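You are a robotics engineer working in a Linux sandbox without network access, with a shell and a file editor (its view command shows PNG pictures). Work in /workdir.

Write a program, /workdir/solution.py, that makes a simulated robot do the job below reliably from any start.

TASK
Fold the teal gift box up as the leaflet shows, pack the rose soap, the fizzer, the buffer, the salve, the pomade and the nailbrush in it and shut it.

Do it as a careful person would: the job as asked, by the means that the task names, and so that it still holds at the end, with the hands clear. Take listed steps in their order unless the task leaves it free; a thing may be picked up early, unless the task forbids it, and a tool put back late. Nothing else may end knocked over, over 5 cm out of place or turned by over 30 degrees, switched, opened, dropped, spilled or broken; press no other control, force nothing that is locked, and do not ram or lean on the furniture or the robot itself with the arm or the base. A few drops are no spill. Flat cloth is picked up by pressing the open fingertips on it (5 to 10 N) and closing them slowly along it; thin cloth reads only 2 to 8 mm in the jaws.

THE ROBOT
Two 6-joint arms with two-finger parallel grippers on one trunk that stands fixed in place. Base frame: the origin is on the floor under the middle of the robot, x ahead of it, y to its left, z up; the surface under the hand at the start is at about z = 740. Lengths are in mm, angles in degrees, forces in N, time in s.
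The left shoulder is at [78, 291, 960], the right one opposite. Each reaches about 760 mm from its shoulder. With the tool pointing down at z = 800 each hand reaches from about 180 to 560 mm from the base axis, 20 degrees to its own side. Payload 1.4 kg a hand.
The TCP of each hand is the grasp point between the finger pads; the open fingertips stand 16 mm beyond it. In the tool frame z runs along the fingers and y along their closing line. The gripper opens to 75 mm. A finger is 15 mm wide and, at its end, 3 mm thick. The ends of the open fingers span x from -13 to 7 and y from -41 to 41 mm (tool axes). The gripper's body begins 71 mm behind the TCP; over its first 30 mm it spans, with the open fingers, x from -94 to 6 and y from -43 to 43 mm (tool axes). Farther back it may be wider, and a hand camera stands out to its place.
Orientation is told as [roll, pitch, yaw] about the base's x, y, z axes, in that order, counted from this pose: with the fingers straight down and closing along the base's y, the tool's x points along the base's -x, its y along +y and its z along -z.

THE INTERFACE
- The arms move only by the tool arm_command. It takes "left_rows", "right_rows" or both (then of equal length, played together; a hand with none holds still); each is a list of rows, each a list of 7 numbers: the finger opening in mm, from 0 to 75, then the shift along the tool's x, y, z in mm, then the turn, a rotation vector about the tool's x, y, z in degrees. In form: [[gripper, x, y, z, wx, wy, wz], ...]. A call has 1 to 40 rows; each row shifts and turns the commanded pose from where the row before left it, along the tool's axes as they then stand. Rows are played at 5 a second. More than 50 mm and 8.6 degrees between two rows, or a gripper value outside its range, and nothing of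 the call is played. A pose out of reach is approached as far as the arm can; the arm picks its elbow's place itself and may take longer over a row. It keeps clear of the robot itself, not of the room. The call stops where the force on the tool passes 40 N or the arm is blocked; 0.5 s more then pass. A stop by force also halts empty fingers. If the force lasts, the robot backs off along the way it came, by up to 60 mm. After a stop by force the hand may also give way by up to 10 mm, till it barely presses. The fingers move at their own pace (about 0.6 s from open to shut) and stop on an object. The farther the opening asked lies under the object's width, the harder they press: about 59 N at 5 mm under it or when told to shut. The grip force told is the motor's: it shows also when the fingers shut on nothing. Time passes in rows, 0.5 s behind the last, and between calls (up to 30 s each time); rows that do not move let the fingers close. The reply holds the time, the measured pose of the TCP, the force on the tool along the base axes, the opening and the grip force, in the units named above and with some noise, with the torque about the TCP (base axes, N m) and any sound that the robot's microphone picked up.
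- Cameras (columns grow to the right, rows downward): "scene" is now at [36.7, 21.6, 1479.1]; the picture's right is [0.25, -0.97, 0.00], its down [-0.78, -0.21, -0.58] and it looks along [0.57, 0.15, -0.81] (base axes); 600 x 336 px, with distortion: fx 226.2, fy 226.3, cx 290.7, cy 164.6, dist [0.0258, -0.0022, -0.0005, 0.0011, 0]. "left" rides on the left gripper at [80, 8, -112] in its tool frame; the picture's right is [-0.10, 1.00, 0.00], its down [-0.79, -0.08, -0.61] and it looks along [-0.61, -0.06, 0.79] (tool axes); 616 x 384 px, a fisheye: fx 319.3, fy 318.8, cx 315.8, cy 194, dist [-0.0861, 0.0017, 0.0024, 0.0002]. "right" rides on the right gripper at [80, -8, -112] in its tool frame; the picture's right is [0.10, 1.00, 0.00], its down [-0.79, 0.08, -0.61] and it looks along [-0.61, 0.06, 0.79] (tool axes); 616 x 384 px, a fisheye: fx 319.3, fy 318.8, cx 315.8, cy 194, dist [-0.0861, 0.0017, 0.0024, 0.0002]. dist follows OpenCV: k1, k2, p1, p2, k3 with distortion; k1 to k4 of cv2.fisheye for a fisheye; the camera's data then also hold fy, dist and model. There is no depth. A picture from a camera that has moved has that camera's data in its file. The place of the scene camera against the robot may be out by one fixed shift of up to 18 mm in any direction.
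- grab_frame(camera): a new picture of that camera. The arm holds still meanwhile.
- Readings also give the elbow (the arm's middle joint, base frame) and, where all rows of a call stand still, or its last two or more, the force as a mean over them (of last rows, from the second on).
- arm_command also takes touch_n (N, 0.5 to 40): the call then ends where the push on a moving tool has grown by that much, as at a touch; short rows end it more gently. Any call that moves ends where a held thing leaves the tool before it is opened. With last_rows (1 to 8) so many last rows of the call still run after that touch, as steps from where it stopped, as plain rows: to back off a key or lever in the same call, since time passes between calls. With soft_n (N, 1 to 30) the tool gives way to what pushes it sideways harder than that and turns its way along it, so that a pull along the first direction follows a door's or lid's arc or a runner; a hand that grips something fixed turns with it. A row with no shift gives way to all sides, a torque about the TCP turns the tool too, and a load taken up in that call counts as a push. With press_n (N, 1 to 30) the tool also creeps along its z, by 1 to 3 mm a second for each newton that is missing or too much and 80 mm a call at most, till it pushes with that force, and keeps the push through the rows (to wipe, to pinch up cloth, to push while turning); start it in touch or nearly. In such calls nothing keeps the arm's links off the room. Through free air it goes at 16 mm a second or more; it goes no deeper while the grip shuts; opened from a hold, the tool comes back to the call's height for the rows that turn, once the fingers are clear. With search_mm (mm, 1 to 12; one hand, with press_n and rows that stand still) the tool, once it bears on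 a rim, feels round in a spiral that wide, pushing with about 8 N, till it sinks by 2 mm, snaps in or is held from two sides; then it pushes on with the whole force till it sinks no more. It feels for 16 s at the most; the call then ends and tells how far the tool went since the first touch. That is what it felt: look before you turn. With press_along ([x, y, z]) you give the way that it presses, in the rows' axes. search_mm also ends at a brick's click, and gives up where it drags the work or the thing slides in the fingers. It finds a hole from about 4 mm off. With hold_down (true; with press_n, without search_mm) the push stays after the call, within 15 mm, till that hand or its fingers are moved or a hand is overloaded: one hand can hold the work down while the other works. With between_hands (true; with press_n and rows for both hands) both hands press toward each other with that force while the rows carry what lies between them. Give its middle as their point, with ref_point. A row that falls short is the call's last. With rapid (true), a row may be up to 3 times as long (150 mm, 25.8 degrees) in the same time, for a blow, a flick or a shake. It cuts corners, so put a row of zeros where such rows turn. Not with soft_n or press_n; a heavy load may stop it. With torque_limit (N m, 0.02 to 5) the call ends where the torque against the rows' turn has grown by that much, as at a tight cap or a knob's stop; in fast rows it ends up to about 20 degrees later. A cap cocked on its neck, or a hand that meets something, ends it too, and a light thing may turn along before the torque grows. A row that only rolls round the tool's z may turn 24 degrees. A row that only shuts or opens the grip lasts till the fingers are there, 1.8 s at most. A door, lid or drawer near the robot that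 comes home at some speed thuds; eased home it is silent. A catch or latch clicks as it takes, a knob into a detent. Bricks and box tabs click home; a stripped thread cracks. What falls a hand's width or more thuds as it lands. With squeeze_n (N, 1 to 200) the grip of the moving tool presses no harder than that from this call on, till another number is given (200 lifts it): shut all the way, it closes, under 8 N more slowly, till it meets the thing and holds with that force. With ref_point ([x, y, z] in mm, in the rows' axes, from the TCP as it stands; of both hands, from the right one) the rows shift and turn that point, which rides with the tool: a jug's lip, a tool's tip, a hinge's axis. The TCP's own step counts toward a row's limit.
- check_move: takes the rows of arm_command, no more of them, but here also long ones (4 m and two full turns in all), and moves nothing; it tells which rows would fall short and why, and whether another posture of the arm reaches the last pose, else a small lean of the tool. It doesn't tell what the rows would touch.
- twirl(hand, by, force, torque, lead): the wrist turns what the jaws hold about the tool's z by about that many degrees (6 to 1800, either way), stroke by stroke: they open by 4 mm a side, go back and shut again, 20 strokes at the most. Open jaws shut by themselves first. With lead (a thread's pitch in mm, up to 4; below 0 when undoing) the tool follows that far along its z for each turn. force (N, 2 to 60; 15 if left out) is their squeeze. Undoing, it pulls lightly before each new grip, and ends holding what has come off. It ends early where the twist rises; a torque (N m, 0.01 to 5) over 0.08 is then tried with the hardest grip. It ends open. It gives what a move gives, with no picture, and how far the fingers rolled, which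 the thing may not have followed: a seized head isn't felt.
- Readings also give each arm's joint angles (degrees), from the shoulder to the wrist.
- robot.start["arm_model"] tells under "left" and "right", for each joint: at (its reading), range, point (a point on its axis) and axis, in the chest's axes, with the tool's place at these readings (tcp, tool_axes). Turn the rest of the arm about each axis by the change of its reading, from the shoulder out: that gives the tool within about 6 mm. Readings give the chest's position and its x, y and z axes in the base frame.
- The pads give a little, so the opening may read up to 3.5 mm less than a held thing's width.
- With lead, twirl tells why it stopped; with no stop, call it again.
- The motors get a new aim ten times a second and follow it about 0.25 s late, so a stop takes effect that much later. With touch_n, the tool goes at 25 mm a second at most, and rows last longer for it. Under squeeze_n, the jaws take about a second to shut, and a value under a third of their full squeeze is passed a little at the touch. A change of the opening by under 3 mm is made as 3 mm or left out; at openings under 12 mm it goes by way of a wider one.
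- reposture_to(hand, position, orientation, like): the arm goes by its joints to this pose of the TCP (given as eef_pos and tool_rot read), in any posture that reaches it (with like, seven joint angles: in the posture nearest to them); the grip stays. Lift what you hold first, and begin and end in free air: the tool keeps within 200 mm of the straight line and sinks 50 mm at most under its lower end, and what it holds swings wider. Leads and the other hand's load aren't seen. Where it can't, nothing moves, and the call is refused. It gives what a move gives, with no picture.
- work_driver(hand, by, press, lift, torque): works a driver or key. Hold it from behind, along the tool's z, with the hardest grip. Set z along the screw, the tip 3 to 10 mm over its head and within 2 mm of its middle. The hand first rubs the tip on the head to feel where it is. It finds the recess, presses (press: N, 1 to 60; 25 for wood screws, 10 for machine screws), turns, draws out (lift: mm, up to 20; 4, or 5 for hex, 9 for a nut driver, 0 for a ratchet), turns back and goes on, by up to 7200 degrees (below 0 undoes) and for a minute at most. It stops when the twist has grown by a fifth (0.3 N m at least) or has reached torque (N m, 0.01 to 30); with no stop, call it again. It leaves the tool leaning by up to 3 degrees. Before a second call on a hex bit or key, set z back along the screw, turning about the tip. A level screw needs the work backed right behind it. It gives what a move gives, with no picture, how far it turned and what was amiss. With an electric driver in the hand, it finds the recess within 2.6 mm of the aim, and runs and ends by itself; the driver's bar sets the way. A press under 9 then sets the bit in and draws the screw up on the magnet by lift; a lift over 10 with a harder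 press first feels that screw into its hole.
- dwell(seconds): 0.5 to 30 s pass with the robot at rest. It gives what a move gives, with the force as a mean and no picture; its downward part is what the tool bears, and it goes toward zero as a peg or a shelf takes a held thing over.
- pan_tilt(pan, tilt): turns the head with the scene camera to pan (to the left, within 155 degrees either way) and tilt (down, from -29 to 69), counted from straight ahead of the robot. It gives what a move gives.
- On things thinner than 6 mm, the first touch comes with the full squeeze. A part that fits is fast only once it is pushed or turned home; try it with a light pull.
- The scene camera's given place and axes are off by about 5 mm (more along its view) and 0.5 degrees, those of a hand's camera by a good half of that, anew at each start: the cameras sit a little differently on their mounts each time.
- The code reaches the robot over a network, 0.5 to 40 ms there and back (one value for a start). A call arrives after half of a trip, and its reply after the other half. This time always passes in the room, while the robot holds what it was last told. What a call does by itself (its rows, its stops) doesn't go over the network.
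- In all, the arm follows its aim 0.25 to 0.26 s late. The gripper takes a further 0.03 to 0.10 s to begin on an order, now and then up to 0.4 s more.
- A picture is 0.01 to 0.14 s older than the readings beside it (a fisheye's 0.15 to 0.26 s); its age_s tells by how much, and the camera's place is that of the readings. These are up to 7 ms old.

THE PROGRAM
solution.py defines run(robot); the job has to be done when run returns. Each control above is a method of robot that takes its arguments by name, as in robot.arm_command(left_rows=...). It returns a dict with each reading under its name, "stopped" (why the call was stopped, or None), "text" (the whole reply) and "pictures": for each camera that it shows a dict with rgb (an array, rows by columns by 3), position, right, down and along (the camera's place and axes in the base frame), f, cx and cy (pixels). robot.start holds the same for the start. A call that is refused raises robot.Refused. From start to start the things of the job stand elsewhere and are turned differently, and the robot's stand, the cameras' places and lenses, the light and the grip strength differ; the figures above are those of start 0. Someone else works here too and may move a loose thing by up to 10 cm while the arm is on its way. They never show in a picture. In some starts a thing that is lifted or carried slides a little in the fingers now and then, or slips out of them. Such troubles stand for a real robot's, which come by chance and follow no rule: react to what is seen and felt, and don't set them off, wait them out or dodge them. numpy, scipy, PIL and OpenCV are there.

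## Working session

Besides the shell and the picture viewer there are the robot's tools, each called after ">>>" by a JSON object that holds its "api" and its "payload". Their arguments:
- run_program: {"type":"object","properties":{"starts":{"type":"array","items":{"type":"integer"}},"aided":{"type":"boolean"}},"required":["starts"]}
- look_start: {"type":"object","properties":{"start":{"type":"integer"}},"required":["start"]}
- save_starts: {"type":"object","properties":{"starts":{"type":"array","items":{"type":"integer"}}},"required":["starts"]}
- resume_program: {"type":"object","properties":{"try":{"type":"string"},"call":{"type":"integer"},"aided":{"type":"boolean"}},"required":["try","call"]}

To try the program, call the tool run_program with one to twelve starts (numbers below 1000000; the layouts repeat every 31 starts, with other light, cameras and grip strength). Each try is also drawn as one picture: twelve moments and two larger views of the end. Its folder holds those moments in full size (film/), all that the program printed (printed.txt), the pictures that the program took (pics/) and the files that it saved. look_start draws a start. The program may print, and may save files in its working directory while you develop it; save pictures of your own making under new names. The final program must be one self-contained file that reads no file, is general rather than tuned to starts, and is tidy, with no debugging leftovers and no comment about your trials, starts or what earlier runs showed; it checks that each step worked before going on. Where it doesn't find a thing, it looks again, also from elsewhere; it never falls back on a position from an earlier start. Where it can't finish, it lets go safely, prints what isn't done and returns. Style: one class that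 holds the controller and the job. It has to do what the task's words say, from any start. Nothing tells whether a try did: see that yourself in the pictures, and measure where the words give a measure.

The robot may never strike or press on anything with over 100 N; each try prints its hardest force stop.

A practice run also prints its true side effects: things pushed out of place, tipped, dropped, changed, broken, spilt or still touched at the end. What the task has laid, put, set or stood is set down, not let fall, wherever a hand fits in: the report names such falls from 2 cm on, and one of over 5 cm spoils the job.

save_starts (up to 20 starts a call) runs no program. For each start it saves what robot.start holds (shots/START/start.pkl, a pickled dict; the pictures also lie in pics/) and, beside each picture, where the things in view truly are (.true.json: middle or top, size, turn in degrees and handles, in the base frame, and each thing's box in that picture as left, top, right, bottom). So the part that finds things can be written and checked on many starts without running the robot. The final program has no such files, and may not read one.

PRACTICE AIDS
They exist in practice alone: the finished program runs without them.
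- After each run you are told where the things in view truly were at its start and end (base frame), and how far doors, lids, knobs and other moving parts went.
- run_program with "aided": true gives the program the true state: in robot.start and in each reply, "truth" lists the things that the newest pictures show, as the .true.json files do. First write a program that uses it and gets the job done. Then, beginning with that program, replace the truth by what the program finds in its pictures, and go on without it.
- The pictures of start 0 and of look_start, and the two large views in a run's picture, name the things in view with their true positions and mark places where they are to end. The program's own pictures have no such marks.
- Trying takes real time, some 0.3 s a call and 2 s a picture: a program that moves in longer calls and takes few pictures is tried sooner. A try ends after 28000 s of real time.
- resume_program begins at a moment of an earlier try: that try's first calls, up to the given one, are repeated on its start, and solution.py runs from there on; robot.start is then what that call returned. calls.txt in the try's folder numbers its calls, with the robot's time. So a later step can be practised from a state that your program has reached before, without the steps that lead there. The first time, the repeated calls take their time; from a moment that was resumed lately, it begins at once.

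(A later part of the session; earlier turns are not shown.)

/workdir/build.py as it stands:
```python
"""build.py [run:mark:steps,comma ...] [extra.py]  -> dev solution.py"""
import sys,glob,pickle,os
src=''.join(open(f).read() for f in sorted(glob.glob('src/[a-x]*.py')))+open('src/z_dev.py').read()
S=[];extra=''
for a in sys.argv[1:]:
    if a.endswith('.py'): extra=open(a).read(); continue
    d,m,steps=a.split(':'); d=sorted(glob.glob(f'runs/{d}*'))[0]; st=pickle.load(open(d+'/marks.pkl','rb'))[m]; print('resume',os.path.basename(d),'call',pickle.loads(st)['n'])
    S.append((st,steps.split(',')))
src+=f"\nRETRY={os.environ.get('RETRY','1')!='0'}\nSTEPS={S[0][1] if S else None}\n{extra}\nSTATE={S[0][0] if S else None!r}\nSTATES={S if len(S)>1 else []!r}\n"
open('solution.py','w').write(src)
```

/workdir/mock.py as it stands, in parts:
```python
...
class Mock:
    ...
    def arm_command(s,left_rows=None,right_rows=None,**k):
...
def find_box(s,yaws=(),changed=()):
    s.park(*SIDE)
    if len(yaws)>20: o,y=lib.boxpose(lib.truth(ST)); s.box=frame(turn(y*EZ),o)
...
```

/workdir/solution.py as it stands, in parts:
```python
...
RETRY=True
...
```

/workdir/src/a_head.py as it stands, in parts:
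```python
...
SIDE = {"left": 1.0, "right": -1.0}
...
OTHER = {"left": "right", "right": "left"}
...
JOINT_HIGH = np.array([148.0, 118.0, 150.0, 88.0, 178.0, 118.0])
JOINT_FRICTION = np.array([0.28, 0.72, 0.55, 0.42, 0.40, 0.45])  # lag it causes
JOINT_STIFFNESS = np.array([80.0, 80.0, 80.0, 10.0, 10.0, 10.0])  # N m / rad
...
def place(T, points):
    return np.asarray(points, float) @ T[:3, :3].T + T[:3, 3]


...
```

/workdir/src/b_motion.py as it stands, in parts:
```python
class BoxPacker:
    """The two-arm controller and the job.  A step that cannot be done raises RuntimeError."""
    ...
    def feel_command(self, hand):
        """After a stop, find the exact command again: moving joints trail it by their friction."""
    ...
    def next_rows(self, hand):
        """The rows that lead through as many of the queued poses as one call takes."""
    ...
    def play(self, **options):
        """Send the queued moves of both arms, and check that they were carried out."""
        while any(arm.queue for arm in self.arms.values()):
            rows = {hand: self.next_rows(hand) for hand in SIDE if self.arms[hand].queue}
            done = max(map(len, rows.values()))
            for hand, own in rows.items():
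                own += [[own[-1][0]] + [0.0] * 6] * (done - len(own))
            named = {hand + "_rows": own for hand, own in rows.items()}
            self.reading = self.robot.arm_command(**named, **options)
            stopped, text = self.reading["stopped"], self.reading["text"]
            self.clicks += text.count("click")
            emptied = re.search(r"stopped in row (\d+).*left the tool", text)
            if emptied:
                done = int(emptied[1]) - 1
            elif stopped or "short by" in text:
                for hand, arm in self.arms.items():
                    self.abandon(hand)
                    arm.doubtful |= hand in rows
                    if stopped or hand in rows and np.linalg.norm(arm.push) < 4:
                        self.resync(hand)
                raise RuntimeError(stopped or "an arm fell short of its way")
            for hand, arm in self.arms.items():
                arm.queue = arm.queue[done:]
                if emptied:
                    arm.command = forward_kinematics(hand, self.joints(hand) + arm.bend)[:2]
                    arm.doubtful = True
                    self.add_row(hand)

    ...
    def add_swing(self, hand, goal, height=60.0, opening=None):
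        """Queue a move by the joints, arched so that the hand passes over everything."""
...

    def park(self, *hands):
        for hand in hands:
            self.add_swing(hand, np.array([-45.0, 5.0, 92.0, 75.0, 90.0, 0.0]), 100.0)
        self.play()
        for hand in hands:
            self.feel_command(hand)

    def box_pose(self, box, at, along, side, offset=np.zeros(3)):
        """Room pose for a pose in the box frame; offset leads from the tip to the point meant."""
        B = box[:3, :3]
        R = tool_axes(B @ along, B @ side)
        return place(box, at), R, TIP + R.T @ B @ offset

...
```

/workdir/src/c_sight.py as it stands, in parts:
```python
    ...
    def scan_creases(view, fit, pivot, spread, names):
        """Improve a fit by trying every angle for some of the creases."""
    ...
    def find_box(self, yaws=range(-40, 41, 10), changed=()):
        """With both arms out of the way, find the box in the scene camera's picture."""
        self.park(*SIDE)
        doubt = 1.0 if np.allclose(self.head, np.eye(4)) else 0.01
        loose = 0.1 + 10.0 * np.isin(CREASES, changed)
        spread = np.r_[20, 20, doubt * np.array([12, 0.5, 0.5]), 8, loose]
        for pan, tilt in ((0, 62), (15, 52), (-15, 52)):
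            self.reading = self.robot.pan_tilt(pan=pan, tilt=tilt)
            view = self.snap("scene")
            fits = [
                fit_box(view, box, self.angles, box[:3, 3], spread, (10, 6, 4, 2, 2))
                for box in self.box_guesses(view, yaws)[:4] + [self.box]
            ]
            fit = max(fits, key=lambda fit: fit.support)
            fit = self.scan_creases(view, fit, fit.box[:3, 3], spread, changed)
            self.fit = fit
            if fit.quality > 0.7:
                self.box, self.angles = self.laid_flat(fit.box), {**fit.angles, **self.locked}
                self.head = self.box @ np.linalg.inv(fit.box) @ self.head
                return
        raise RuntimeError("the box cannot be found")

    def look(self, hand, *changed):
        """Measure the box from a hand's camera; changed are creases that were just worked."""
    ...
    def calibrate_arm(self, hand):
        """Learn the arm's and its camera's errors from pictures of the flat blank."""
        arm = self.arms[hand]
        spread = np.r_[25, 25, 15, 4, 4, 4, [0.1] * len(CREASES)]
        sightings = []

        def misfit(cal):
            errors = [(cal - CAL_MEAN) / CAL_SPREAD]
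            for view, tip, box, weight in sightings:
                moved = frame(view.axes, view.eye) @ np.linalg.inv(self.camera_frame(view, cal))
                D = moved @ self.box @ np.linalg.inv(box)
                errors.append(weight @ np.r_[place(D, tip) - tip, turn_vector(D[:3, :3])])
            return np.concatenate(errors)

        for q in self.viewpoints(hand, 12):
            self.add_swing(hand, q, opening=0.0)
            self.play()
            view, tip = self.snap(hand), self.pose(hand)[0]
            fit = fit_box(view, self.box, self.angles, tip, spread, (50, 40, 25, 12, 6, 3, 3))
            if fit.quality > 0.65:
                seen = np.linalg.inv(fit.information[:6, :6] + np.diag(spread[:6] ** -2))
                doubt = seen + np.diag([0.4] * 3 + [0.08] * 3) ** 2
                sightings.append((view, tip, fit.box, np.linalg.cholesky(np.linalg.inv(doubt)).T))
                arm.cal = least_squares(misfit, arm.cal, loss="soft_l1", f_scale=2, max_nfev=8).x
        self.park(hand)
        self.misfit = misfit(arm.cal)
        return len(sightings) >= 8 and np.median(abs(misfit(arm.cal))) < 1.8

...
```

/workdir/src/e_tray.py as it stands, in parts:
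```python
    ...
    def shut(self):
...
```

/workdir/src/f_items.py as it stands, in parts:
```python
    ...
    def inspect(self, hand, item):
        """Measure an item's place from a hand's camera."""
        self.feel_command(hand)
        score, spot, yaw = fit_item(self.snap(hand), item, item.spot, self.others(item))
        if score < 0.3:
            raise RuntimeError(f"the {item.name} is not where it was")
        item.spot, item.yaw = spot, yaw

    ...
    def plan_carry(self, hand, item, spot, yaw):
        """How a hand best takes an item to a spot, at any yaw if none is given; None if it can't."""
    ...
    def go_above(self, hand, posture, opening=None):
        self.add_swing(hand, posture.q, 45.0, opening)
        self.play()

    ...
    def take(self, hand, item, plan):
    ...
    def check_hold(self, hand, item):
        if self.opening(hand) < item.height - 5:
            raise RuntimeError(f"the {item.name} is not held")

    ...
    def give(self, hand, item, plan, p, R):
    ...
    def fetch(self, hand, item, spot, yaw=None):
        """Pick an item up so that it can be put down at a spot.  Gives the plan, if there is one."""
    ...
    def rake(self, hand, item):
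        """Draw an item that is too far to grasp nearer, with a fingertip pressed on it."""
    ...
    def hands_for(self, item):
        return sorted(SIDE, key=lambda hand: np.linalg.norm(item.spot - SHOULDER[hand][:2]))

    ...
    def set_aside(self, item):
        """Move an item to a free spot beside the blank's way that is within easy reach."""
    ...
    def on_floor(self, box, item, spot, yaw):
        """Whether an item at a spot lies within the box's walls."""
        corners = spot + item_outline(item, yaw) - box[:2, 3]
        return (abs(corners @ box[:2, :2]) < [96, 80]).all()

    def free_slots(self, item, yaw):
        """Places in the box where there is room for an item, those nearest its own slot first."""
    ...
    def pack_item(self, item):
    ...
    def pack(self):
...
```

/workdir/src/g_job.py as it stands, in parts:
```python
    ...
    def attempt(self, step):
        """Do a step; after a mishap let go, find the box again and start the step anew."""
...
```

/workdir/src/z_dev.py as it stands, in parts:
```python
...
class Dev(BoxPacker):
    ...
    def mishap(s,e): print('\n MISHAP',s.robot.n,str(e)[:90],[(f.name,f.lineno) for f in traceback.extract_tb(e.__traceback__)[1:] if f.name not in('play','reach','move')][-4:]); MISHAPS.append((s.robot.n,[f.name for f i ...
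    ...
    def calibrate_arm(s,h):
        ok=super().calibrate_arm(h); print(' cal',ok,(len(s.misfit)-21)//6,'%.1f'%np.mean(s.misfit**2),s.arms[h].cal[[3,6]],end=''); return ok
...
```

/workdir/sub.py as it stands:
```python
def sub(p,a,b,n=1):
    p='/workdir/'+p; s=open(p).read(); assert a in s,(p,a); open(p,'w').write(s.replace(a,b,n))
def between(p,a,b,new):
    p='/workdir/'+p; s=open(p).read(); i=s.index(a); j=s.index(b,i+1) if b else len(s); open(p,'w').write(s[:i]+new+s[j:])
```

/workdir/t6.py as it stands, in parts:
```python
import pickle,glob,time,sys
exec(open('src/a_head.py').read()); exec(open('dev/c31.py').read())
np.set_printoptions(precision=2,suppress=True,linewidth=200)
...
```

```bash
cd /workdir && cat src/f_items.py src/g_job.py src/z_dev.py
```

```text
    # ------------------------------------------------------------------- items

    def others(self, item):
        return [other for other in self.items if other is not item]

    def find_items(self):
        """With both arms out of the way, find the table and the items that are not packed yet."""
        self.park(*SIDE)
        missing = [item for item in self.items if not item.packed]
        for pan, tilt in ((0, 54), (28, 54), (-28, 54), (0, 42), (0, 68)):
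            self.reading = self.robot.pan_tilt(pan=pan, tilt=tilt)
            view = self.snap("scene")
            table = survey(view)
            self.table = self.table or table
            matches = [
                (np.linalg.norm((look - item.look) / LOOK_SPREAD), spot, item)
                for (spot, look), item in product(zip(table.spots, table.looks), missing)
            ]
            for unlikeness, spot, item in sorted(matches, key=lambda match: match[0]):
                placed = [other for other in self.items if other not in missing]
                free = all(item_distance(other, spot) > 8 for other in placed)
                if item in missing and free and unlikeness < 6:
                    score, spot, yaw = fit_item(view, item, spot, placed)
                    if score > 0.25:
                        item.spot, item.yaw = spot, yaw
                        missing.remove(item)
            if not missing:
                return
        raise RuntimeError(f"the {missing[0].name} cannot be found")

    def inspect(self, hand, item):
        """Measure an item's place from a hand's camera."""
        self.feel_command(hand)
        score, spot, yaw = fit_item(self.snap(hand), item, item.spot, self.others(item))
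        if score < 0.3:
            raise RuntimeError(f"the {item.name} is not where it was")
        item.spot, item.yaw = spot, yaw

    def clearance(self, hand, q, opening, item):
        """How far a hand is from the box, the other items, the leaflet, the deck and the table."""
        spheres = arm_spheres(hand, q, self.arms[hand].cal, opening)[:-12]
        centres, (x, y, z, radius) = spheres[:, :3], spheres.T
        ahead, beside = self.table.stand.T[..., None]
        stand = np.hypot(np.maximum(ahead + 0.3 * (z - TABLE) - x, 0), beside - y)
        gaps = [item_distance(other, centres) for other in self.others(item)]
        gaps = [np.maximum(gap, z - TABLE - 22) for gap in gaps]
        gaps.append(card_distance(panel_frames(self.box, self.angles), centres))
        gaps.append(stand.min(0, initial=1e3) - 10)
        gaps.append(np.maximum(x - DECK_X, z - DECK_Z - 10))
        gaps.append(np.where(radius > 15, z - TABLE - 12, np.inf))
        return (np.min(gaps, 0) - radius).min()

    def posture(self, hand, item, p, R, opening):
        """A pose of the finger pads, the place above it, and how much room the arm has there."""
        above = p + 62 * EZ - 20 * R[:, 2] * [1, 1, 0]
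        deep, low, high = (self.solve(hand, at, R, PAD) for at in (p - 4 * EZ, p + 6 * EZ, above))
        room = min(joint_margin(deep), joint_margin(low) - 4, joint_margin(high) - 4, 20)
        if room > 0:
            room = min(room, 2 * self.clearance(hand, low, opening, item) + 4)
        return SimpleNamespace(p=p, R=R, above=above, q=high, opening=opening, room=room)

    def grasp(self, hand, item, spot, yaw, pitch, opening):
        """The best hold on an item at a spot, with the tool pitched about its closing line."""
        postures = []
        for heading in range(0, 360, 30) if yaw is None else (yaw, yaw + 180):
            side = turn(heading * EZ) @ EX
            R = tool_axes(-EZ * cos(pitch) - side * sin(pitch), side)
            posture = self.posture(hand, item, np.array([*spot, TABLE + 11]), R, opening)
            posture.heading = heading
            posture.merit = posture.room + 2 * side[:2] @ unit(SHOULDER[hand][:2] - spot)
            postures.append(posture)
        return max(postures, key=lambda posture: (posture.room > 0, posture.merit))

    def plan_carry(self, hand, item, spot, yaw):
        """How a hand best takes an item to a spot, at any yaw if none is given; None if it can't."""
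        plans = []
        for across, pitch in product((0,) if item.round else (0, 90), range(-34, 39, 6)):
            span = item.length if across else item.width
            heading = None if item.round else item.yaw + across
            take = self.grasp(hand, item, item.spot, heading, pitch, min(span + 24, 75))
            if take.room > 0:
                heading = None if yaw is None else yaw + across
                give = self.grasp(hand, item, spot, heading, pitch, span + 8)
                merit = min(take.merit, give.merit) - 0.15 * abs(pitch - 8) - 0.3 * span
                if give.room > 0:
                    plans.append((merit, SimpleNamespace(take=take, give=give, across=across, span=span)))
        return max(plans, key=lambda entry: entry[0], default=(0, None))[1]

    def go_above(self, hand, posture, opening=None):
        self.add_swing(hand, posture.q, 45.0, opening)
        self.play()

    def touch_down(self, hand, p, R):
        """Lower the finger pads to a point, where the fingers or their load should come to rest."""
        self.move(hand, p + 24 * EZ, R, PAD, step=10.0)
        self.settle(hand, 2.0)
        self.add_line(hand, p + 6 * EZ, step=5.0)
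        self.move(hand, p - 4 * EZ, push=-2 * EZ, step=2.5)
        height = self.pose(hand, PAD)[0][2] - p[2]
        self.move(hand, p + (height + 1) * EZ, push=0 * EZ)
        return height

    def take(self, hand, item, plan):
        self.grip(hand, plan.take.opening)
        if self.touch_down(hand, plan.take.p, plan.take.R) > 10:
            raise RuntimeError(f"the fingers do not get round the {item.name}")
        self.move(hand, self.pose(hand, PAD, self.arms[hand].goal)[0] + 3 * EZ)
        self.load = hand, plan.take
        self.grip(hand, 0.0, GENTLE)
        self.wait()
        self.check_hold(hand, item)
        self.move(hand, plan.take.above, step=8.0)
        self.check_hold(hand, item)

    def check_hold(self, hand, item):
        if self.opening(hand) < item.height - 5:
            raise RuntimeError(f"the {item.name} is not held")

    def put_back(self):
        """Set an item that is still in the fingers down where it was taken."""
        (hand, posture), self.load = self.load, None
        if self.opening(hand) > 8:
            self.go_above(hand, posture)
            self.touch_down(hand, posture.p, posture.R)
            self.grip(hand, self.opening(hand) + 12)

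    def give(self, hand, item, plan, p, R):
        self.check_hold(hand, item)
        self.touch_down(hand, p, R)
        self.grip(hand, self.opening(hand) + 9)
        self.load = None
        self.move(hand, p + plan.give.above - plan.give.p, step=8.0)
        item.spot, item.yaw = p[:2], plan.give.heading - plan.across
        self.grip(hand, 75.0)
        self.inspect(hand, item)

    def fetch(self, hand, item, spot, yaw=None):
        """Pick an item up so that it can be put down at a spot.  Gives the plan, if there is one."""
        plan = self.plan_carry(hand, item, spot, yaw)
        for _ in range(4):
            if plan is None:
                return None
            self.go_above(hand, plan.take, 75.0)
            self.inspect(hand, item)
            before, plan = plan.take, self.plan_carry(hand, item, spot, yaw)
            if plan and np.linalg.norm(place(frame(before.R, before.p) - frame(plan.take.R, plan.take.p), [20, 0, -20])) < 10:
                break
        self.go_above(hand, plan.take)
        self.take(hand, item, plan)
        return plan

    def rake(self, hand, item):
        """Draw an item that is too far to grasp nearer, with a fingertip pressed on it."""
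        out = unit([*(item.spot - SHOULDER[hand][:2]), 0.0])

        def plan():
            postures = []
            for pitch, way, beyond in product(range(30, 70, 4), (1, -1), (-4, 2, 8)):
                R = tool_axes(out * sin(pitch) - EZ * cos(pitch), way * np.cross(EZ, out))
                p = [*item.spot, TABLE + 22] + beyond * out - R @ (TIP - PAD)
                posture = self.posture(hand, item, p, R, 0.0)
                postures.append(((posture.room > 0, posture.room + 2 * beyond), posture))
            best = max(postures, key=lambda entry: entry[0])[1]
            if best.room <= 0:
                raise RuntimeError(f"the {item.name} is out of reach")
            return best

        self.go_above(hand, plan(), 0.0)
        self.inspect(hand, item)
        posture = plan()
        p = posture.p + self.touch_down(hand, posture.p, posture.R) * EZ
        self.add_line(hand, push=-4 * EZ)
        self.move(hand, p - 70 * out, push=-4 * EZ - 2 * out, step=5.0)
        self.lift(hand, 85)
        item.spot = item.spot - 55 * out[:2]

    def hands_for(self, item):
        return sorted(SIDE, key=lambda hand: np.linalg.norm(item.spot - SHOULDER[hand][:2]))

    def swept(self, points):
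        """How far points are outside the area that the blank passes over between its stations."""
        poses = [self.box] + [self.station(name) for name in ("far wall", "near wall", "ears")]
        area = cv2.convexHull(np.float32([place(T, EDGES.points)[:, :2] for T in poses]).reshape(-1, 2))
        return -np.array([cv2.pointPolygonTest(area, tuple(point), True) for point in points])

    def set_aside(self, item):
        """Move an item to a free spot beside the blank's way that is within easy reach."""
        hand = self.hands_for(item)[0]
        spots = self.table.room
        reach = np.linalg.norm(spots - SHOULDER[hand][:2], axis=1)
        spots = spots[(reach < 475) & (spots[:, 0] > 325)]
        spots = spots[self.swept(spots) > item.length / 2 + 28]
        free = np.min([item_distance(other, spots) for other in self.others(item)], 0)
        merit = np.minimum(free - item.length / 2, 32) - 0.05 * abs(spots[:, 1]) + 0.01 * spots[:, 0]
        for spot in spots[np.argsort(-merit)[:15:5]]:
            plan = self.fetch(hand, item, spot)
            if plan:
                self.go_above(hand, plan.give)
                return self.give(hand, item, plan, plan.give.p, plan.give.R)
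        self.rake(hand, item)

    def in_the_way(self, item):
        reach = np.linalg.norm(item.spot - SHOULDER[self.hands_for(item)[0]][:2])
        return self.swept([item.spot])[0] < item.length / 2 + 16 or reach > 488 or item.spot[0] < 312

    def clear_table(self):
        """Set aside the items that lie where the blank must slide, or too far or near to pack."""
        for _ in range(14):
            self.find_items()
            waiting = [item for item in self.items if self.in_the_way(item)]
            if not waiting:
                return
            self.set_aside(min(waiting, key=lambda item: item.spot[0]))
        raise RuntimeError("the table cannot be cleared")

    def on_floor(self, box, item, spot, yaw):
        """Whether an item at a spot lies within the box's walls."""
        corners = spot + item_outline(item, yaw) - box[:2, 3]
        return (abs(corners @ box[:2, :2]) < [96, 80]).all()

    def free_slots(self, item, yaw):
        """Places in the box where there is room for an item, those nearest its own slot first."""
        own = self.station("packing")[:3, :3] @ [*item.slot, CARD + 11]
        corners = item_outline(item, yaw)
        cover = np.vstack([corners, corners / 2, (corners + np.roll(corners, 1, 0)) / 2])
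        shifts = product(range(-120, 121, 8), range(-80, 81, 8), [0])
        for slot in own + sorted(shifts, key=np.linalg.norm):
            spot = place(self.box, slot)[:2]
            free = all(item_distance(other, spot + cover).min() > 2 for other in self.others(item))
            if free and (abs(slot[:2] + corners @ self.box[:2, :2]) < [84, 66]).all():
                yield slot

    def pack_item(self, item):
        yaw = 90 + np.degrees(np.arctan2(self.box[1, 0], self.box[0, 0]))
        for slot, hand in product(list(self.free_slots(item, yaw))[:30:2], self.hands_for(item)):
            self.park(OTHER[hand])
            plan = self.fetch(hand, item, place(self.box, slot)[:2], yaw)
            if plan:
                before = self.box[:3, :3]
                self.go_above(hand, plan.give)
                self.check_hold(hand, item)
                self.look(hand)
                p, R = place(self.arms[hand].box, slot), self.box[:3, :3] @ before.T @ plan.give.R
                self.give(hand, item, plan, p, R)
                break
        item.packed = self.on_floor(self.box, item, item.spot, item.yaw)
        if not item.packed:
            if not plan:
                self.set_aside(item)
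            raise RuntimeError(f"the {item.name} is not in the box")

    def pack(self):
        self.slide_tray("packing")
        self.find_items()
        for item in sorted(self.items, key=lambda item: (self.hands_for(item), -item.slot[0])):
            if not item.packed:
                self.pack_item(item)
        self.park(*SIDE)

    # --------------------------------------------------------------------- job

    def release(self, hand):
        """Stop pressing, open wide about the lower fingertip and draw back along the fingers."""
        self.move(hand, push=0 * EZ)
        p, R = self.pose(hand)
        gap, lower = self.opening(hand), np.clip(-5 * R[2, 1], -1, 1) * EY / 2
        if gap > 1.5 and p[2] < TABLE + 65:
            p = p + R @ lower * gap
            wide = 32.0 if self.locked and hand == self.front_hand else 70.0
            for gap in np.linspace(gap, max(gap, wide), 6)[1:]:
                self.add_line(hand, p, R, TIP + lower * gap, gap)
            self.play()
        p = self.pose(hand, q=self.arms[hand].goal)[0]
        self.move(hand, p - max(TABLE + 65 - p[2], 30) * R[:, 2], R, TIP, step=8.0)

    def let_go(self):
        """Stop pressing and gripping, and take both hands out of the way."""
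        for hand in SIDE:
            self.abandon(hand)
        if self.load:
            with suppress(RuntimeError):
                self.put_back()
        for hand in sorted(SIDE, key=lambda hand: -self.pose(hand)[0][2]):
            with suppress(RuntimeError):
                self.release(hand)
        with suppress(RuntimeError):
            self.park(*SIDE)

    def attempt(self, step):
        """Do a step; after a mishap let go, find the box again and start the step anew."""
        self.worked = set()
        for tries_left in range(4, -1, -1):
            try:
                if tries_left < 4 and self.table:
                    self.find_box(changed=list(self.worked))
                return step()
            except RuntimeError as mishap:
                self.mishap(mishap)
                self.let_go()
                if not tries_left:
                    raise

    def steps(self):
        return {
            "calibrate": self.calibrate,
            "clear_table": self.clear_table,
            "far_wall": partial(self.fold_side_wall, "far wall"),
            "near_wall": partial(self.fold_side_wall, "near wall"),
            "ears": self.fold_ears,
            "inner": self.crease_inner_wall,
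            "front": self.fold_front,
            "near_wing": partial(self.fold_on_lid, "near wing", 93, 170),
            "far_wing": partial(self.fold_on_lid, "far wing", 93, 170),
            "flap": partial(self.fold_on_lid, "flap", 53, 108),
            "back_wall": self.raise_back_wall,
            "pack": self.pack,
            "shut": self.shut,
        }


import pickle, os, sys, time, traceback
np.set_printoptions(precision=1, suppress=True, linewidth=200)
TRUE = {'left side':'near wall','right side':'far wall','wall top':'rim','lid flap':'flap','left lid wing':'near wing','right lid wing':'far wing'}
QUIET=False
class Spy:
    def __init__(s, r, n): s.r=r; s.start=r.start; s.Refused=r.Refused; s.n=n; s.log=[]; s.seen={}; s.new={}; s.things={}
    def __getattr__(s, k):
        def f(**a):
            o=getattr(s.r,k)(**a); s.n+=1; s.log.append((s.n,k,a,{**o,'pictures':{c:{**p,'rgb':cv2.imencode('.jpg',np.uint8(p['rgb']),[1,97,cv2.IMWRITE_JPEG_SAMPLING_FACTOR,cv2.IMWRITE_JPEG_SAMPLING_FACTOR_444])[1]} for c,p in o['pictures'].items()} if k=='grab_frame' else {}}))
            ex=[l for l in o['text'].split('\n') if not l.startswith(('time','left_','right_','chest','head','left joints','right joints'))]
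            if k=='arm_command' and 'left the tool' in o['text']: print('L',end='')
            elif k in('arm_command','dwell') and [l for l in ex if not l.startswith('stops so far')]: print('  !!',s.n,' | '.join(ex)[:260])
            for t in o.get('truth',[]):
                n=t['name'][14:]; n=TRUE.get(n,n).replace('left','near').replace('right','far')
                if 'now' in t and abs(s.seen.get(n,0)-t['now'])>1.4: s.seen[n]=t['now']; s.new[n]='%.0f'%t['now']
                if 'teal' not in t['name'] and 'centre' in t: s.things[t['name']]=t
                if t['name']=='teal gift box':
                    b=np.array([*t['centre'][:2],t['yaw'],t['tilt']])
                    if abs(b-s.seen.get('box',0)).max()>1.5: s.seen['box']=b; s.new['box']='%g,%g,y%g,t%g'%tuple(b)
            return o
        return f
    def news(s):
        o=' '.join(f'{k}={v}' for k,v in s.new.items()); s.new={}; return o
class Dev(BoxPacker):
    def play(s, **o):
        hs=[h for h,a in s.arms.items() if a.queue]
        try: super().play(**o)
        finally:
            f=sys._getframe(1)
            while f.f_code.co_name in('move','reach','hover','lift','settle'): f=f.f_back
            for h in hs[-1:]:
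                a=s.arms[h]
                if not QUIET and a.box is not None and f.f_code.co_name not in('park','feel_command','calibrate_arm','slide_blank'):
                    B=a.box[:3,:3].T; r=lambda v:' '.join('%.0f'%x for x in v)
                    if 'roll' in f.f_locals and f.f_code.co_name in('bend_over','pry'):
                        e=B@(s.pose(h,a.point)[0]-s.pose(h,a.point,a.goal)[0]); print('[%.0f g%.0f f%.0f e%s %s]'%(f.f_locals['roll'],s.opening(h),s.reading[h+'_finger_force'],r(e),' '.join(v for k,v in s.robot.new.items() if k!='box')),end=''); s.robot.new={k:v for k,v in s.robot.new.items() if k=='box'}; continue
                    if f.f_code.co_name in('pinch','pry','bend_over','fold'): continue
                    print(' .',s.robot.n,f.f_code.co_name+('%.0f'%f.f_locals['now'] if 'now' in f.f_locals else ''),h[0],'at',r(s.in_box(h)),'e',r(B@(s.pose(h,a.point)[0]-s.pose(h,a.point,a.goal)[0])),'F',r(B@s.force(h)),'g%.0f/%.0f f%.0f'%(s.opening(h),a.opening,s.reading[h+'_finger_force']),s.robot.news())
    def look(s,h,*c):
        s.fit=None; keep(s,str(s.robot.n))
        try: return super().look(h,*c)
        finally:
            f=s.fit
            if f and not QUIET: print(' look',s.robot.n,h[0],'q%.2f'%f.quality,*['%s~%.0f'%(n,f.angles[n])+'(%.0f)'%s.robot.seen.get(n,0) for n in c],s.robot.news())
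            elif f and QUIET==1.5 and (c or f.quality<.8): print('',*['%.0f(%.0f)'%(f.angles[n],s.robot.seen.get(n,0)) for n in c],end='' if f.quality>.8 else '@%dq%.2f'%(s.robot.n,f.quality))
    def find_box(s,*a,**k):
        keep(s,str(s.robot.n))
        try: super().find_box(*a,**k); s.off=s.box[:2,3]-s.robot.seen.get('box',s.box[:2,3])[:2]
        finally: print(' F%.0f,%.0f/%.0f'%(*s.box[:2,3],np.degrees(np.arctan2(s.box[1,0],s.box[0,0])))+('' if s.fit.quality>.85 else '@%dq%.2f'%(s.robot.n,s.fit.quality)),end='')
    def miss(s,i):
        t=s.robot.things.get(i.name)
        if not t: return '%s@%.0f,%.0f/%.0f'%(i.name[:3],*i.spot,i.yaw)
        m=90 if i.length==i.width else 180
        return '%s%+.0f%+.0f'%(i.name[:3],*(i.spot-t['centre'][:2]-s.off))+('' if i.round else '/%.0f'%((i.yaw-t['yaw']+m/2)%m-m/2))+(' TILT%d'%t['tilt'] if t['tilt']>5 else '')
    off=0
    def mishap(s,e): print('\n MISHAP',s.robot.n,str(e)[:90],[(f.name,f.lineno) for f in traceback.extract_tb(e.__traceback__)[1:] if f.name not in('play','reach','move')][-4:]); MISHAPS.append((s.robot.n,[f.name for f in traceback.extract_tb(e.__traceback__) if f.name not in('play','reach','move','look','grip')][-1]+': '+re.sub(r'stopped in row.*limit','force',str(e))[:24]))
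    def find_items(s):
        super().find_items()
        if not QUIET or not hasattr(s,'told'): s.told=1; print(' items',s.robot.n,'edge%.0f'%s.table.edge,*[s.miss(i) for i in s.items if not i.packed])
    def inspect(s,h,i):
        keep(s,str(s.robot.n))
        try: super().inspect(h,i)
        finally:
            if QUIET is not True: print(' [%d %s %.2f'%(s.robot.n,h[0],LAST[0]),s.miss(i),end=']')
    def touch_down(s,h,*a):
        z=super().touch_down(h,*a)
        if QUIET is not True: print(' z%+.0f'%z,end='')
        return z
    def take(s,h,i,p):
        try: super().take(h,i,p)
        finally:
            if QUIET is not True: print(' p%.0f g%.0f/%d f%.0f'%(np.degrees(np.arcsin(-p.take.R[2,0])),s.opening(h),p.span,s.reading[h+'_finger_force']),end='')
    def give(s,*a):
        try: super().give(*a)
        finally:
            if QUIET is not True: print()
    def rake(s,h,i): print(' RAKE',i.name,i.spot); super().rake(h,i)
    def calibrate_arm(s,h):
        ok=super().calibrate_arm(h); print(' cal',ok,(len(s.misfit)-21)//6,'%.1f'%np.mean(s.misfit**2),s.arms[h].cal[[3,6]],end=''); return ok
marks={}; MISHAPS=[]
LAST=[0]; fit_item0=fit_item
def fit_item(*a):
    r=fit_item0(*a); LAST[0]=r[0]; return r
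def keep(d,name): marks[name]=pickle.dumps({**{k:v for k,v in d.__dict__.items() if k not in('robot','fit','misfit')},'n':d.robot.n})
def restore(d,st):
    for h,a in st.pop('arms',{}).items(): d.arms[h].__dict__.update(a.__dict__)
    d.__dict__.update(st)
def run(robot):
    import contextlib
    if 'mock' in vars(type(robot)) or SHOW: return run0(robot)
    with open('trace.txt','w') as f, contextlib.redirect_stdout(f): run0(robot)
    print(*END,'; '.join('%d %s'%m for m in MISHAPS[:8]))
END=[]; SHOW=False; STATES=[]
def run0(robot):
    global STATE,STEPS
    if STATES: STATE,STEPS=min(STATES,key=lambda e:abs(pickle.loads(e[0])['reading']['time']-robot.start['time'])+abs(np.subtract(pickle.loads(e[0])['reading']['left_eef_pos'],robot.start['left_eef_pos'])).sum())
    st=pickle.loads(STATE) if STATE else {'n':0}
    spy=Spy(robot,st.pop('n')); d=Dev(spy); restore(d,st)
    try:
        S=d.steps(); names=STEPS or list(S)
        if names[-1].endswith('+'): names=names[:-1]+list(S)[list(S).index(names[-1][:-1]):]
        for name in names:
            print('\n==',name,spy.n,end='')
            keep(d,name)
            (d.attempt(S[name]) if RETRY else S[name]()) if name in S else getattr(d,name)() if hasattr(d,name) else globals()[name](d)
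        keep(d,'end'); print('== end',spy.n); END.append('DONE')
    except Exception as e:
        END.append('FAILED in %s %d %r'%(name,spy.n,e)); print('\nFAILED',spy.n,repr(e),[(f.name,f.lineno) for f in traceback.extract_tb(e.__traceback__)[1:]])
    print('mishaps',MISHAPS)
    print('last',{k:(round(v) if k!='box' else v) for k,v in spy.seen.items()})
    if 'mock' not in vars(type(robot)): pickle.dump(marks,open('marks.pkl','wb')); pickle.dump((robot.start,spy.log),open('log.pkl','wb'))
```

```bash
cd /workdir && cat sub.py && cat mock.py && cat rc.py && nproc && free -g
```

```text
def sub(p,a,b,n=1):
    p='/workdir/'+p; s=open(p).read(); assert a in s,(p,a); open(p,'w').write(s.replace(a,b,n))
def between(p,a,b,new):
    p='/workdir/'+p; s=open(p).read(); i=s.index(a); j=s.index(b,i+1) if b else len(s); open(p,'w').write(s[:i]+new+s[j:])
"""kinematic dry run of solution.py; vision is stubbed"""
import sys,io,contextlib,pickle,numpy as np
g={}; exec(compile(open(__import__('os').environ.get('SOL','solution.py')).read(),'solution.py','exec'),g); globals().update({k:v for k,v in g.items() if not k.startswith('__')})
import lib
ST=int(sys.argv[1]) if len(sys.argv)>1 else 31
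JOINT_STIFFNESS[:]=1e9; JOINT_FRICTION[:]=1e-6
R0=np.diag([-1.,1,-1]); D=[]; msgs=[]
class Mock:
    mock=True
    class Refused(Exception): pass
    def __init__(s):
        s.start=pickle.loads(STATE)['reading'] if STATE else lib.start(ST); s.L={**s.start,'text':'time','truth':[],'stopped':None}
        s.T={h:(np.array(s.L[h+'_eef_pos']),lib.rpy(*s.L[h+'_tool_rot'])) for h in SIDE}; s.n=0
    def arm_command(s,left_rows=None,right_rows=None,**k):
        rows={h:r for h,r in (('left',left_rows),('right',right_rows)) if r}; w={}; d=D[0]; s.n+=1
        for i in range(len(left_rows or right_rows)):
            for h,r in rows.items():
                r=r[i]; assert np.linalg.norm(r[1:4])<50 and np.linalg.norm(r[4:])<8.6,r
                p,R=s.T[h]; p=p+R@r[1:4]; R=R@turn(r[4:]); s.T[h]=p,R; q=inverse_kinematics(h,p,R)
                s.L.update({h+'_eef_pos':list(p),h+'_tool_rot':list(lib.to_rpy(R)),h+'_joint angles':list(np.insert(q,2,0)),h+'_opening':r[0]})
                if joint_margin(q)<3: w[h+' q']=q.round()
            B={h:arm_spheres(h,inverse_kinematics(h,*s.T[h]),d.arms[h].cal,s.L[h+'_opening']) for h in SIDE}
            a,b=B['left'],B['right']; m=(np.linalg.norm(a[:,None,:3]-b[:,:3],axis=2)-a[:,3:]-b[:,3]).min()
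            if m<20: w['hands']=round(min(w.get('hands',99),m))
            for h in rows:
                C=B[h]; z=(C[56:,2]-C[56:,3]).min()-740
                if z<22: w[h+' table']=round(min(z,w.get(h+' table',99)))
                C=C[:-6]; z=(np.hypot(np.maximum(C[:,0]-160-d.arms[h].cal[6],0),np.maximum(C[:,2]-893,0))-C[:,3]).min()
                if z<15: w[h+' deck']=round(min(z,w.get(h+' deck',99)))
                fr=panel_frames(d.box,d.angles); T=np.array(list(fr.values()))[EDGES.owners]; Pp=np.einsum('nij,nj->ni',T[:,:3,:3],EDGES.points)+T[:,:3,3]
                Cc=B[h][16:]; dd=np.linalg.norm(Cc[:,None,:3]-Pp,axis=2)-Cc[:,3:]; z=dd.min()
                if z<2 and z<w.get(h+' box',(99,))[0]: i_,j_=np.unravel_index(dd.argmin(),dd.shape); w[h+' box']=(round(z),int(i_+16),list(PANELS)[EDGES.owners[j_]])
                z=(C[:,0]+C[:,3]).max()
                if z>620 and abs(C[0,1])<150: w[h+' xmax']=round(max(z,w.get(h+' xmax',0)))
            s.L['time']+=.2
        if w:
            f=sys._getframe(); ln=[]
            while f:
                if f.f_code.co_filename=='solution.py' and f.f_code.co_name not in('f','play','run','move','reach'): ln.append(f'{f.f_code.co_name}:{f.f_lineno}'+(' '+f.f_locals['name'] if 'name' in f.f_locals else ''))
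                f=f.f_back
            ln=[x for x in ln if not x.startswith(('touch','go_ab','hover','grip'))]; key=(tuple(w),ln[0].split(':')[0])
            if key!=getattr(s,'key',0) and not (key[1] in('pry','pinch','bend_over','take_tray','leave_tray','tuck_back_ears','raise_front_wall','bring_lid_over') and all(k.endswith(('box',' q')) for k in w)): msgs.append(f'c{s.n} {w} {ln[:2]}'.replace('array','').replace("'",''))
            s.key=key
        return dict(s.L)
    def dwell(s,**k):
        n=sys._getframe(3).f_code.co_name
        return {**s.L,**({D[0].front_hand+'_opening':9} if n=='roll_in' else {'text':'time click'})}
    pan_tilt=dwell
def init(s,r):
    BoxPacker.__init__(s,r); D.append(s)
def add_row(s,h):
    if not hasattr(s,'synced'):
        s.synced=1
        for k,a in s.arms.items(): m.T[k]=a.command=forward_kinematics(k,a.goal)[:2]
    BoxPacker.add_row(s,h)
def look(s,h,*c):
    s.arms[h].box=s.box; f=sys._getframe(1)
    if f.f_code.co_name=='fold' and 'reached' in f.f_locals: s.angles[c[0]]=.66*(f.f_locals['plan'].goal-14)
    if f.f_code.co_name=='tuck_back_ears': s.angles[c[0]]+=9
def find_box(s,yaws=(),changed=()):
    s.park(*SIDE)
    if len(yaws)>20: o,y=lib.boxpose(lib.truth(ST)); s.box=frame(turn(y*EZ),o)
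def cal(s,h):
    for q in s.viewpoints(h,12): s.add_swing(h,q); s.play()
    s.park(h); return True
EDGE=[235,285,280,270,215,224,337,275,205,342,285,239,285,200,270,330,290,280,335,295,234,215,285,207,270,287,250,229,340,207,207]
def find_items(s):
    s.park(*SIDE)
    if s.table is None:
        T={**lib.truth(ST%31+31 if ST%31<9 else ST),**lib.truth(ST)}; T.setdefault('pomade',{'centre':[750,245],'yaw':0}); e=EDGE[ST%31]; y=lib.boxpose(T)[0][1]
        room=MAP[::4,::4].reshape(-1,2)
        s.table=SimpleNamespace(edge=e,room=room[(room[:,0]>e+43)&(abs(room[:,1]-y)<590)],stand=np.array([[e+400,y+k] for k in range(-150,100,5) if all(abs(T[i.name]['centre'][1]-y-k)>90 or T[i.name]['centre'][0]<e+350 for i in s.items)]+[[900,0]],float))
        for i in s.items: i.spot,i.yaw=np.array(T[i.name]['centre'][:2],float),T[i.name]['yaw']
def fetch(s,h,i,spot,yaw=None):
    p=BoxPacker.fetch(s,h,i,spot,yaw)
    if p: print('#',i.name[:3],h[0],i.spot.astype(int),'>',spot.astype(int),'p%.0f'%np.degrees(np.arcsin(-p.take.R[2,0])),'X' if p.span>i.width else '','r%.0f/%.0f'%(p.take.room,p.give.room),end='')
    return p
def rake(s,h,i): print('# RAKE',i.name[:3],end=''); BoxPacker.rake(s,h,i)
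Dev.find_items=find_items; Dev.inspect=Dev.check_hold=lambda *a:None; Dev.fetch=fetch; Dev.rake=rake
Dev.in_box=lambda s,h:BoxPacker.in_box(s,h)*(sys._getframe(1).f_code.co_name!='roll_in')
Dev.snap=lambda s,c:None; Dev.__init__=init; Dev.look=look; Dev.find_box=find_box; Dev.calibrate_arm=cal; Dev.add_row=add_row
m=Mock(); out=io.StringIO()
with contextlib.redirect_stdout(out): run(m)
print('\n'.join([l for l in out.getvalue().split('\n') if 'FAIL' in l or '#' in l]+msgs[:int(os.environ.get('N',12))])); print('calls',m.n,'time',round(m.L['time']),'warnings',len(msgs))
"""rc.py run: redo the calibration offline"""
exec(open('/workdir/replay.py').read())
r=Replay(sys.argv[1]); ims=[]; Q=[]
class B(BoxPacker):
    def play(s,**k):
        for a in s.arms.values(): a.queue=[]
    def park(s,*h): pass
    def add_swing(s,*h,**k): pass
    def snap(s,c):
        r.i=next(i for i in range(r.i,len(r.log)) if r.log[i][2].get('camera')==c); i=r.i; v=super().snap(c)
        if c!='scene':
            J=[np.array(r.log[k][3][c+'_joint angles']) for k in (i-2,i-1)]
            Q.append((r.log[i][0],v.joints,np.delete(J[1]-J[0],2)))
        return v
    def calibrate_arm(s,h):
        ims.clear(); Q.clear(); F.clear(); ok=super().calibrate_arm(h); m=s.misfit[21:].reshape(-1,6); print(h,ok,np.linalg.norm(m,axis=1),s.arms[h].cal)
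        if h==(sys.argv+['right'])[2]:
            tile(ims,4)
            for q,e,f in zip(Q,m,F): print(q[0],q[1].round(),q[2],e,f)
        return ok
f0=fit_box; F=[]
def fit_box(view,*a):
    f=f0(view,*a)
    if view.fisheye: F.append('%.2f/%d'%(f.quality,f.support)); ims.append(draw(view,f.box,f.angles,sc=.55))
    return f
B(r).calibrate()
2
               total        used        free      shared  buff/cache   available
Mem:               3           0           3           0           0           3
Swap:              0           0           0
```

```bash
cd /workdir && cat > /tmp/e.py <<'EOF'
from sub import *
between('src/f_items.py','    def pack_item(','    def pack(self)','''    def pack_item(self, item):
        yaw = 90 + np.degrees(np.arctan2(self.box[1, 0], self.box[0, 0]))
        slots, plan = list(self.free_slots(item, yaw))[:30:2], None
        for slot, hand in product(slots, self.hands_for(item)):
            plan = self.fetch(hand, item, place(self.box, slot)[:2], yaw)
            if plan:
                before = self.box[:3, :3]
                self.go_above(hand, plan.give)
                self.check_hold(hand, item)
                self.look(hand)
                p, R = place(self.arms[hand].box, slot), self.box[:3, :3] @ before.T @ plan.give.R
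                self.give(hand, item, plan, p, R)
                break
        item.packed = self.on_floor(self.box, item, item.spot, item.yaw)
        if not item.packed:
            if not plan:
                self.set_aside(item)
            raise RuntimeError(f"the {item.name} is not in the box")

''')
between('src/f_items.py','    def fetch(','    def rake(','''    def fetch(self, hand, item, spot, yaw=None):
        """Pick an item up so that it can be put down at a spot.  Gives the plan, if any."""
        plan = self.plan_carry(hand, item, spot, yaw)
        for _ in range(4):
            if plan is None:
                return None
            self.go_above(hand, plan.take, 75.0)
            self.inspect(hand, item)
            before, plan = plan.take, self.plan_carry(hand, item, spot, yaw)
            if plan:
                moved = before.p - plan.take.p + (before.R - plan.take.R) @ [20, 0, -20]
                if np.linalg.norm(moved) < 10:
                    self.go_above(hand, plan.take)
                    self.take(hand, item, plan)
                    return plan
        raise RuntimeError(f"the {item.name} cannot be made out")

''')
sub('src/f_items.py','''    def go_above(self, hand, posture, opening=None):
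''','''    def go_above(self, hand, posture, opening=None):
        self.park(OTHER[hand])
''')
between('src/b_motion.py','    def park(','    def box_pose(','''    def park(self, *hands):
        for hand in hands:
            if abs(self.arms[hand].goal - PARKED).max() > 0.01:
                self.add_swing(hand, PARKED, 100.0)
        self.play()
        for hand in hands:
            self.feel_command(hand)

''')
sub('src/a_head.py','JOINT_FRICTION =','PARKED = np.array([-45.0, 5.0, 92.0, 75.0, 90.0, 0.0])\nJOINT_FRICTION =')
sub('src/c_sight.py','            self.fit = fit\n','')
sub('src/c_sight.py','        self.fit = fit\n','')
sub('src/c_sight.py','        self.misfit = misfit(arm.cal)\n','')
EOF
python3 /tmp/e.py 2>&1 || PYTHONPATH=/workdir python3 /tmp/e.py; grep -n "PARKED" src/*.py
```

```text
src/a_head.py:28:PARKED = np.array([-45.0, 5.0, 92.0, 75.0, 90.0, 0.0])
src/b_motion.py:233:            if abs(self.arms[hand].goal - PARKED).max() > 0.01:
src/b_motion.py:234:                self.add_swing(hand, PARKED, 100.0)
```

```bash
cd /workdir && cat > /tmp/e.py <<'EOF'
from sub import *
between('src/g_job.py','    def attempt(',None,'''    def attempt(self, name, step):
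        """Do a step; after a mishap let go, find the box again and start the step anew."""
        self.worked = set()
        for tried in range(7):
            try:
                if tried and self.table:
                    self.find_box(changed=list(self.worked))
                step()
                return True
            except (RuntimeError, ValueError, cv2.error) as mishap:
                print(f"Could not {name}: {mishap}")
                self.let_go()
        return False

    def steps(self):
        return [
            ("calibrate the arms", self.calibrate),
            ("make room for the blank", self.clear_table),
            ("fold the far wall", partial(self.fold_side_wall, "far wall")),
            ("fold the near wall", partial(self.fold_side_wall, "near wall")),
            ("fold the ears", self.fold_ears),
            ("crease the inner wall", self.crease_inner_wall),
            ("lock the front wall", self.fold_front),
            ("fold the near wing", partial(self.fold_on_lid, "near wing", 93, 170)),
            ("fold the far wing", partial(self.fold_on_lid, "far wing", 93, 170)),
            ("fold the flap", partial(self.fold_on_lid, "flap", 53, 108)),
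            ("raise the back wall", self.raise_back_wall),
            ("pack the box", self.pack),
            ("shut the lid", self.shut),
        ]

    def run(self):
        steps = self.steps()
        while steps and self.attempt(*steps[0]):
            steps.pop(0)
        if steps:
            print("Not done:", ", ".join(name for name, _ in steps))
        else:
            print("The box is folded, packed and shut.")


def run(robot):
    BoxPacker(robot).run()
''')
sub('src/b_motion.py','''            rows = {hand: self.next_rows(hand) for hand in SIDE if self.arms[hand].queue}
''','''            commands = [(arm, arm.command) for arm in self.arms.values()]
            rows = {hand: self.next_rows(hand) for hand in SIDE if self.arms[hand].queue}
''')
sub('src/b_motion.py','''            self.reading = self.robot.arm_command(**named, **options)
''','''            try:
                self.reading = self.robot.arm_command(**named, **options)
            except self.robot.Refused as refusal:
                for arm, command in commands:
                    arm.command, arm.queue = command, []
                raise RuntimeError(refusal) from refusal
''')
# dev harness
sub('src/z_dev.py','''    def look(s,h,*c):''','''    def scan_creases(s,*a):
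        s.fit=BoxPacker.scan_creases(*a); return s.fit
    def let_go(s):
        s.mishap(sys.exc_info()[1]); super().let_go()
    def look(s,h,*c):''')
sub('src/z_dev.py',"ok=super().calibrate_arm(h); print","ok=super().calibrate_arm(h); s.misfit=LSQ[0]; print")
sub('src/z_dev.py',"def keep(d,name)","""LSQ=[np.zeros(21)]; lsq0=least_squares
def least_squares(*a,**k):
    r=lsq0(*a,**k); LSQ[0]=r.fun; return r
NAMES='calibrate clear_table far_wall near_wall ears inner front near_wing far_wing flap back_wall pack shut'.split()
def keep(d,name)""")
sub('src/z_dev.py',"S=d.steps(); names","S=dict(zip(NAMES,[f for _,f in d.steps()])); names")
sub('src/z_dev.py',"            (d.attempt(S[name]) if RETRY else S[name]()) if name in S else getattr(d,name)() if hasattr(d,name) else globals()[name](d)\n","            r=(d.attempt(name,S[name]) if RETRY else S[name]()) if name in S else getattr(d,name)() if hasattr(d,name) else globals()[name](d)\n            assert r is not False,'gave up'\n")
sub('rc.py',"m=s.misfit[21:]","m=LSQ[0][21:]")
EOF
PYTHONPATH=/workdir python3 /tmp/e.py; cat replay.py | head -40; python3 build.py; time N=30 python3 mock.py 2; N=30 python3 mock.py 28
```

```text
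"""offline helpers on the real source: load(run) -> (start, log); Replay robot gives logged replies in order"""
import glob,pickle,sys
exec(''.join(open(f).read() for f in sorted(glob.glob('/workdir/src/[a-z]*.py'))))
STATE=None;STEPS=None;RETRY=False
def rundir(n): return sorted(glob.glob(f"/workdir/runs/{n}*"))[0]
def load(n):
    start,log=pickle.load(open(rundir(n)+'/log.pkl','rb'))
    for l in log:
        for p in l[3].get('pictures',{}).values():
            if p['rgb'].ndim<3: p['rgb']=cv2.imdecode(p['rgb'],1)
    return start,log
def mark(n,m): return pickle.loads(pickle.load(open(rundir(n)+'/marks.pkl','rb'))[m])
class Replay:
    mock=True
    class Refused(Exception): pass
    def __init__(s,n,at=0):
        s.start,s.log=load(n); s.i=0; s.seek(at)
    def seek(s,at): s.i=next((i for i,l in enumerate(s.log) if l[0]>at),0)
    def __getattr__(s,k):
        def f(**a):
            j=next(i for i in range(s.i,len(s.log)) if s.log[i][1]=='grab_frame')
            if k=='grab_frame': s.i=j+1; return s.log[j][3]
            return s.log[j-1][3]
        return f
def view_at(d,r,call):
    r.seek(call-1); cam=r.log[r.i][2]['camera']; d.robot=r; return d.snap(cam)
def draw(view,box,angles,reach=3,sc=1.5):
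    im=cv2.resize(np.uint8(view.rgb[...,::-1]),None,fx=sc,fy=sc,interpolation=cv2.INTER_CUBIC)
    P,A,O,F=outline(view,panel_frames(box,angles))
    if len(P):
        px,found=find_edges(view,P,A,F,reach)
        for a,b,f,fr in zip(project(view,P),px,found,F):
            cv2.circle(im,tuple(np.int32(np.round((a+.5)*sc-.5))),1,((0,255,0) if fr else (255,255,0)) if f and np.linalg.norm(a-b)<1.5 else ((0,0,255) if fr else (255,0,255)),-1)
    return im[::-1,::-1].copy() if view.camera!='scene' else im
def tile(ims,cols,out='/workdir/v/a.png'):
    H=max(i.shape[0] for i in ims);W=max(i.shape[1] for i in ims); o=np.zeros((-(-len(ims)//cols)*H,cols*W,3),np.uint8)
    for k,i in enumerate(ims): o[k//cols*H:k//cols*H+i.shape[0],k%cols*W:k%cols*W+i.shape[1]]=i
    cv2.imwrite(out,o)
def state(spec):
    n,m=spec.split(':'); r=Replay(n); d=BoxPacker(r); st=mark(n,m); st.pop('n'); restore(d,st); return d
== clear_table 34 z-4 p-22 g0/28 f0# nai l [330 322] > [470 370] p-22  r19/20 z-4
 z-4 p14 g0/42 f0# pom l [540 148] > [400 370] p14  r20/20 z-4
 z-4 p14 g0/24 f0# buf l [571 340] > [330 410] p14  r20/16 z-4
 z-4 p38 g0/36 f0# sal r [ 697 -213] > [ 330 -360] p38  r14/12 z-4
FAILED 116 TypeError('BoxPacker.pinch_pose() takes from 3 to 4 positional arguments but 5 were given') [('attempt', 1921), ('fold_side_wall', 1257), ('fold', 1237), ('plan_pinch', 1167), ('<genexpr>', 1167)]
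calls 112 time 257 warnings 0
== clear_table 32 z-4 p8 g0/42 f0# pom l [449 242] > [530 280] p8  r20/20 z-4
 z-4 p8 g0/36 f0# sal r [ 478 -344] > [ 510 -390] p8  r20/20 z-4
 z-4 p26 g0/34 f0# ros r [ 609 -392] > [ 400 -380] p26  r20/20 z-4
 z-4 p26 g0/56 f0# buf l [633 307] > [440 280] p26 X r20/20 z-4
FAILED 114 TypeError('BoxPacker.pinch_pose() takes from 3 to 4 positional arguments but 5 were given') [('attempt', 1921), ('fold_side_wall', 1257), ('fold', 1237), ('plan_pinch', 1167), ('<genexpr>', 1167)]
calls 110 time 254 warnings 0
real	0m8.177s
user	0m8.116s
sys	0m0.145s
```

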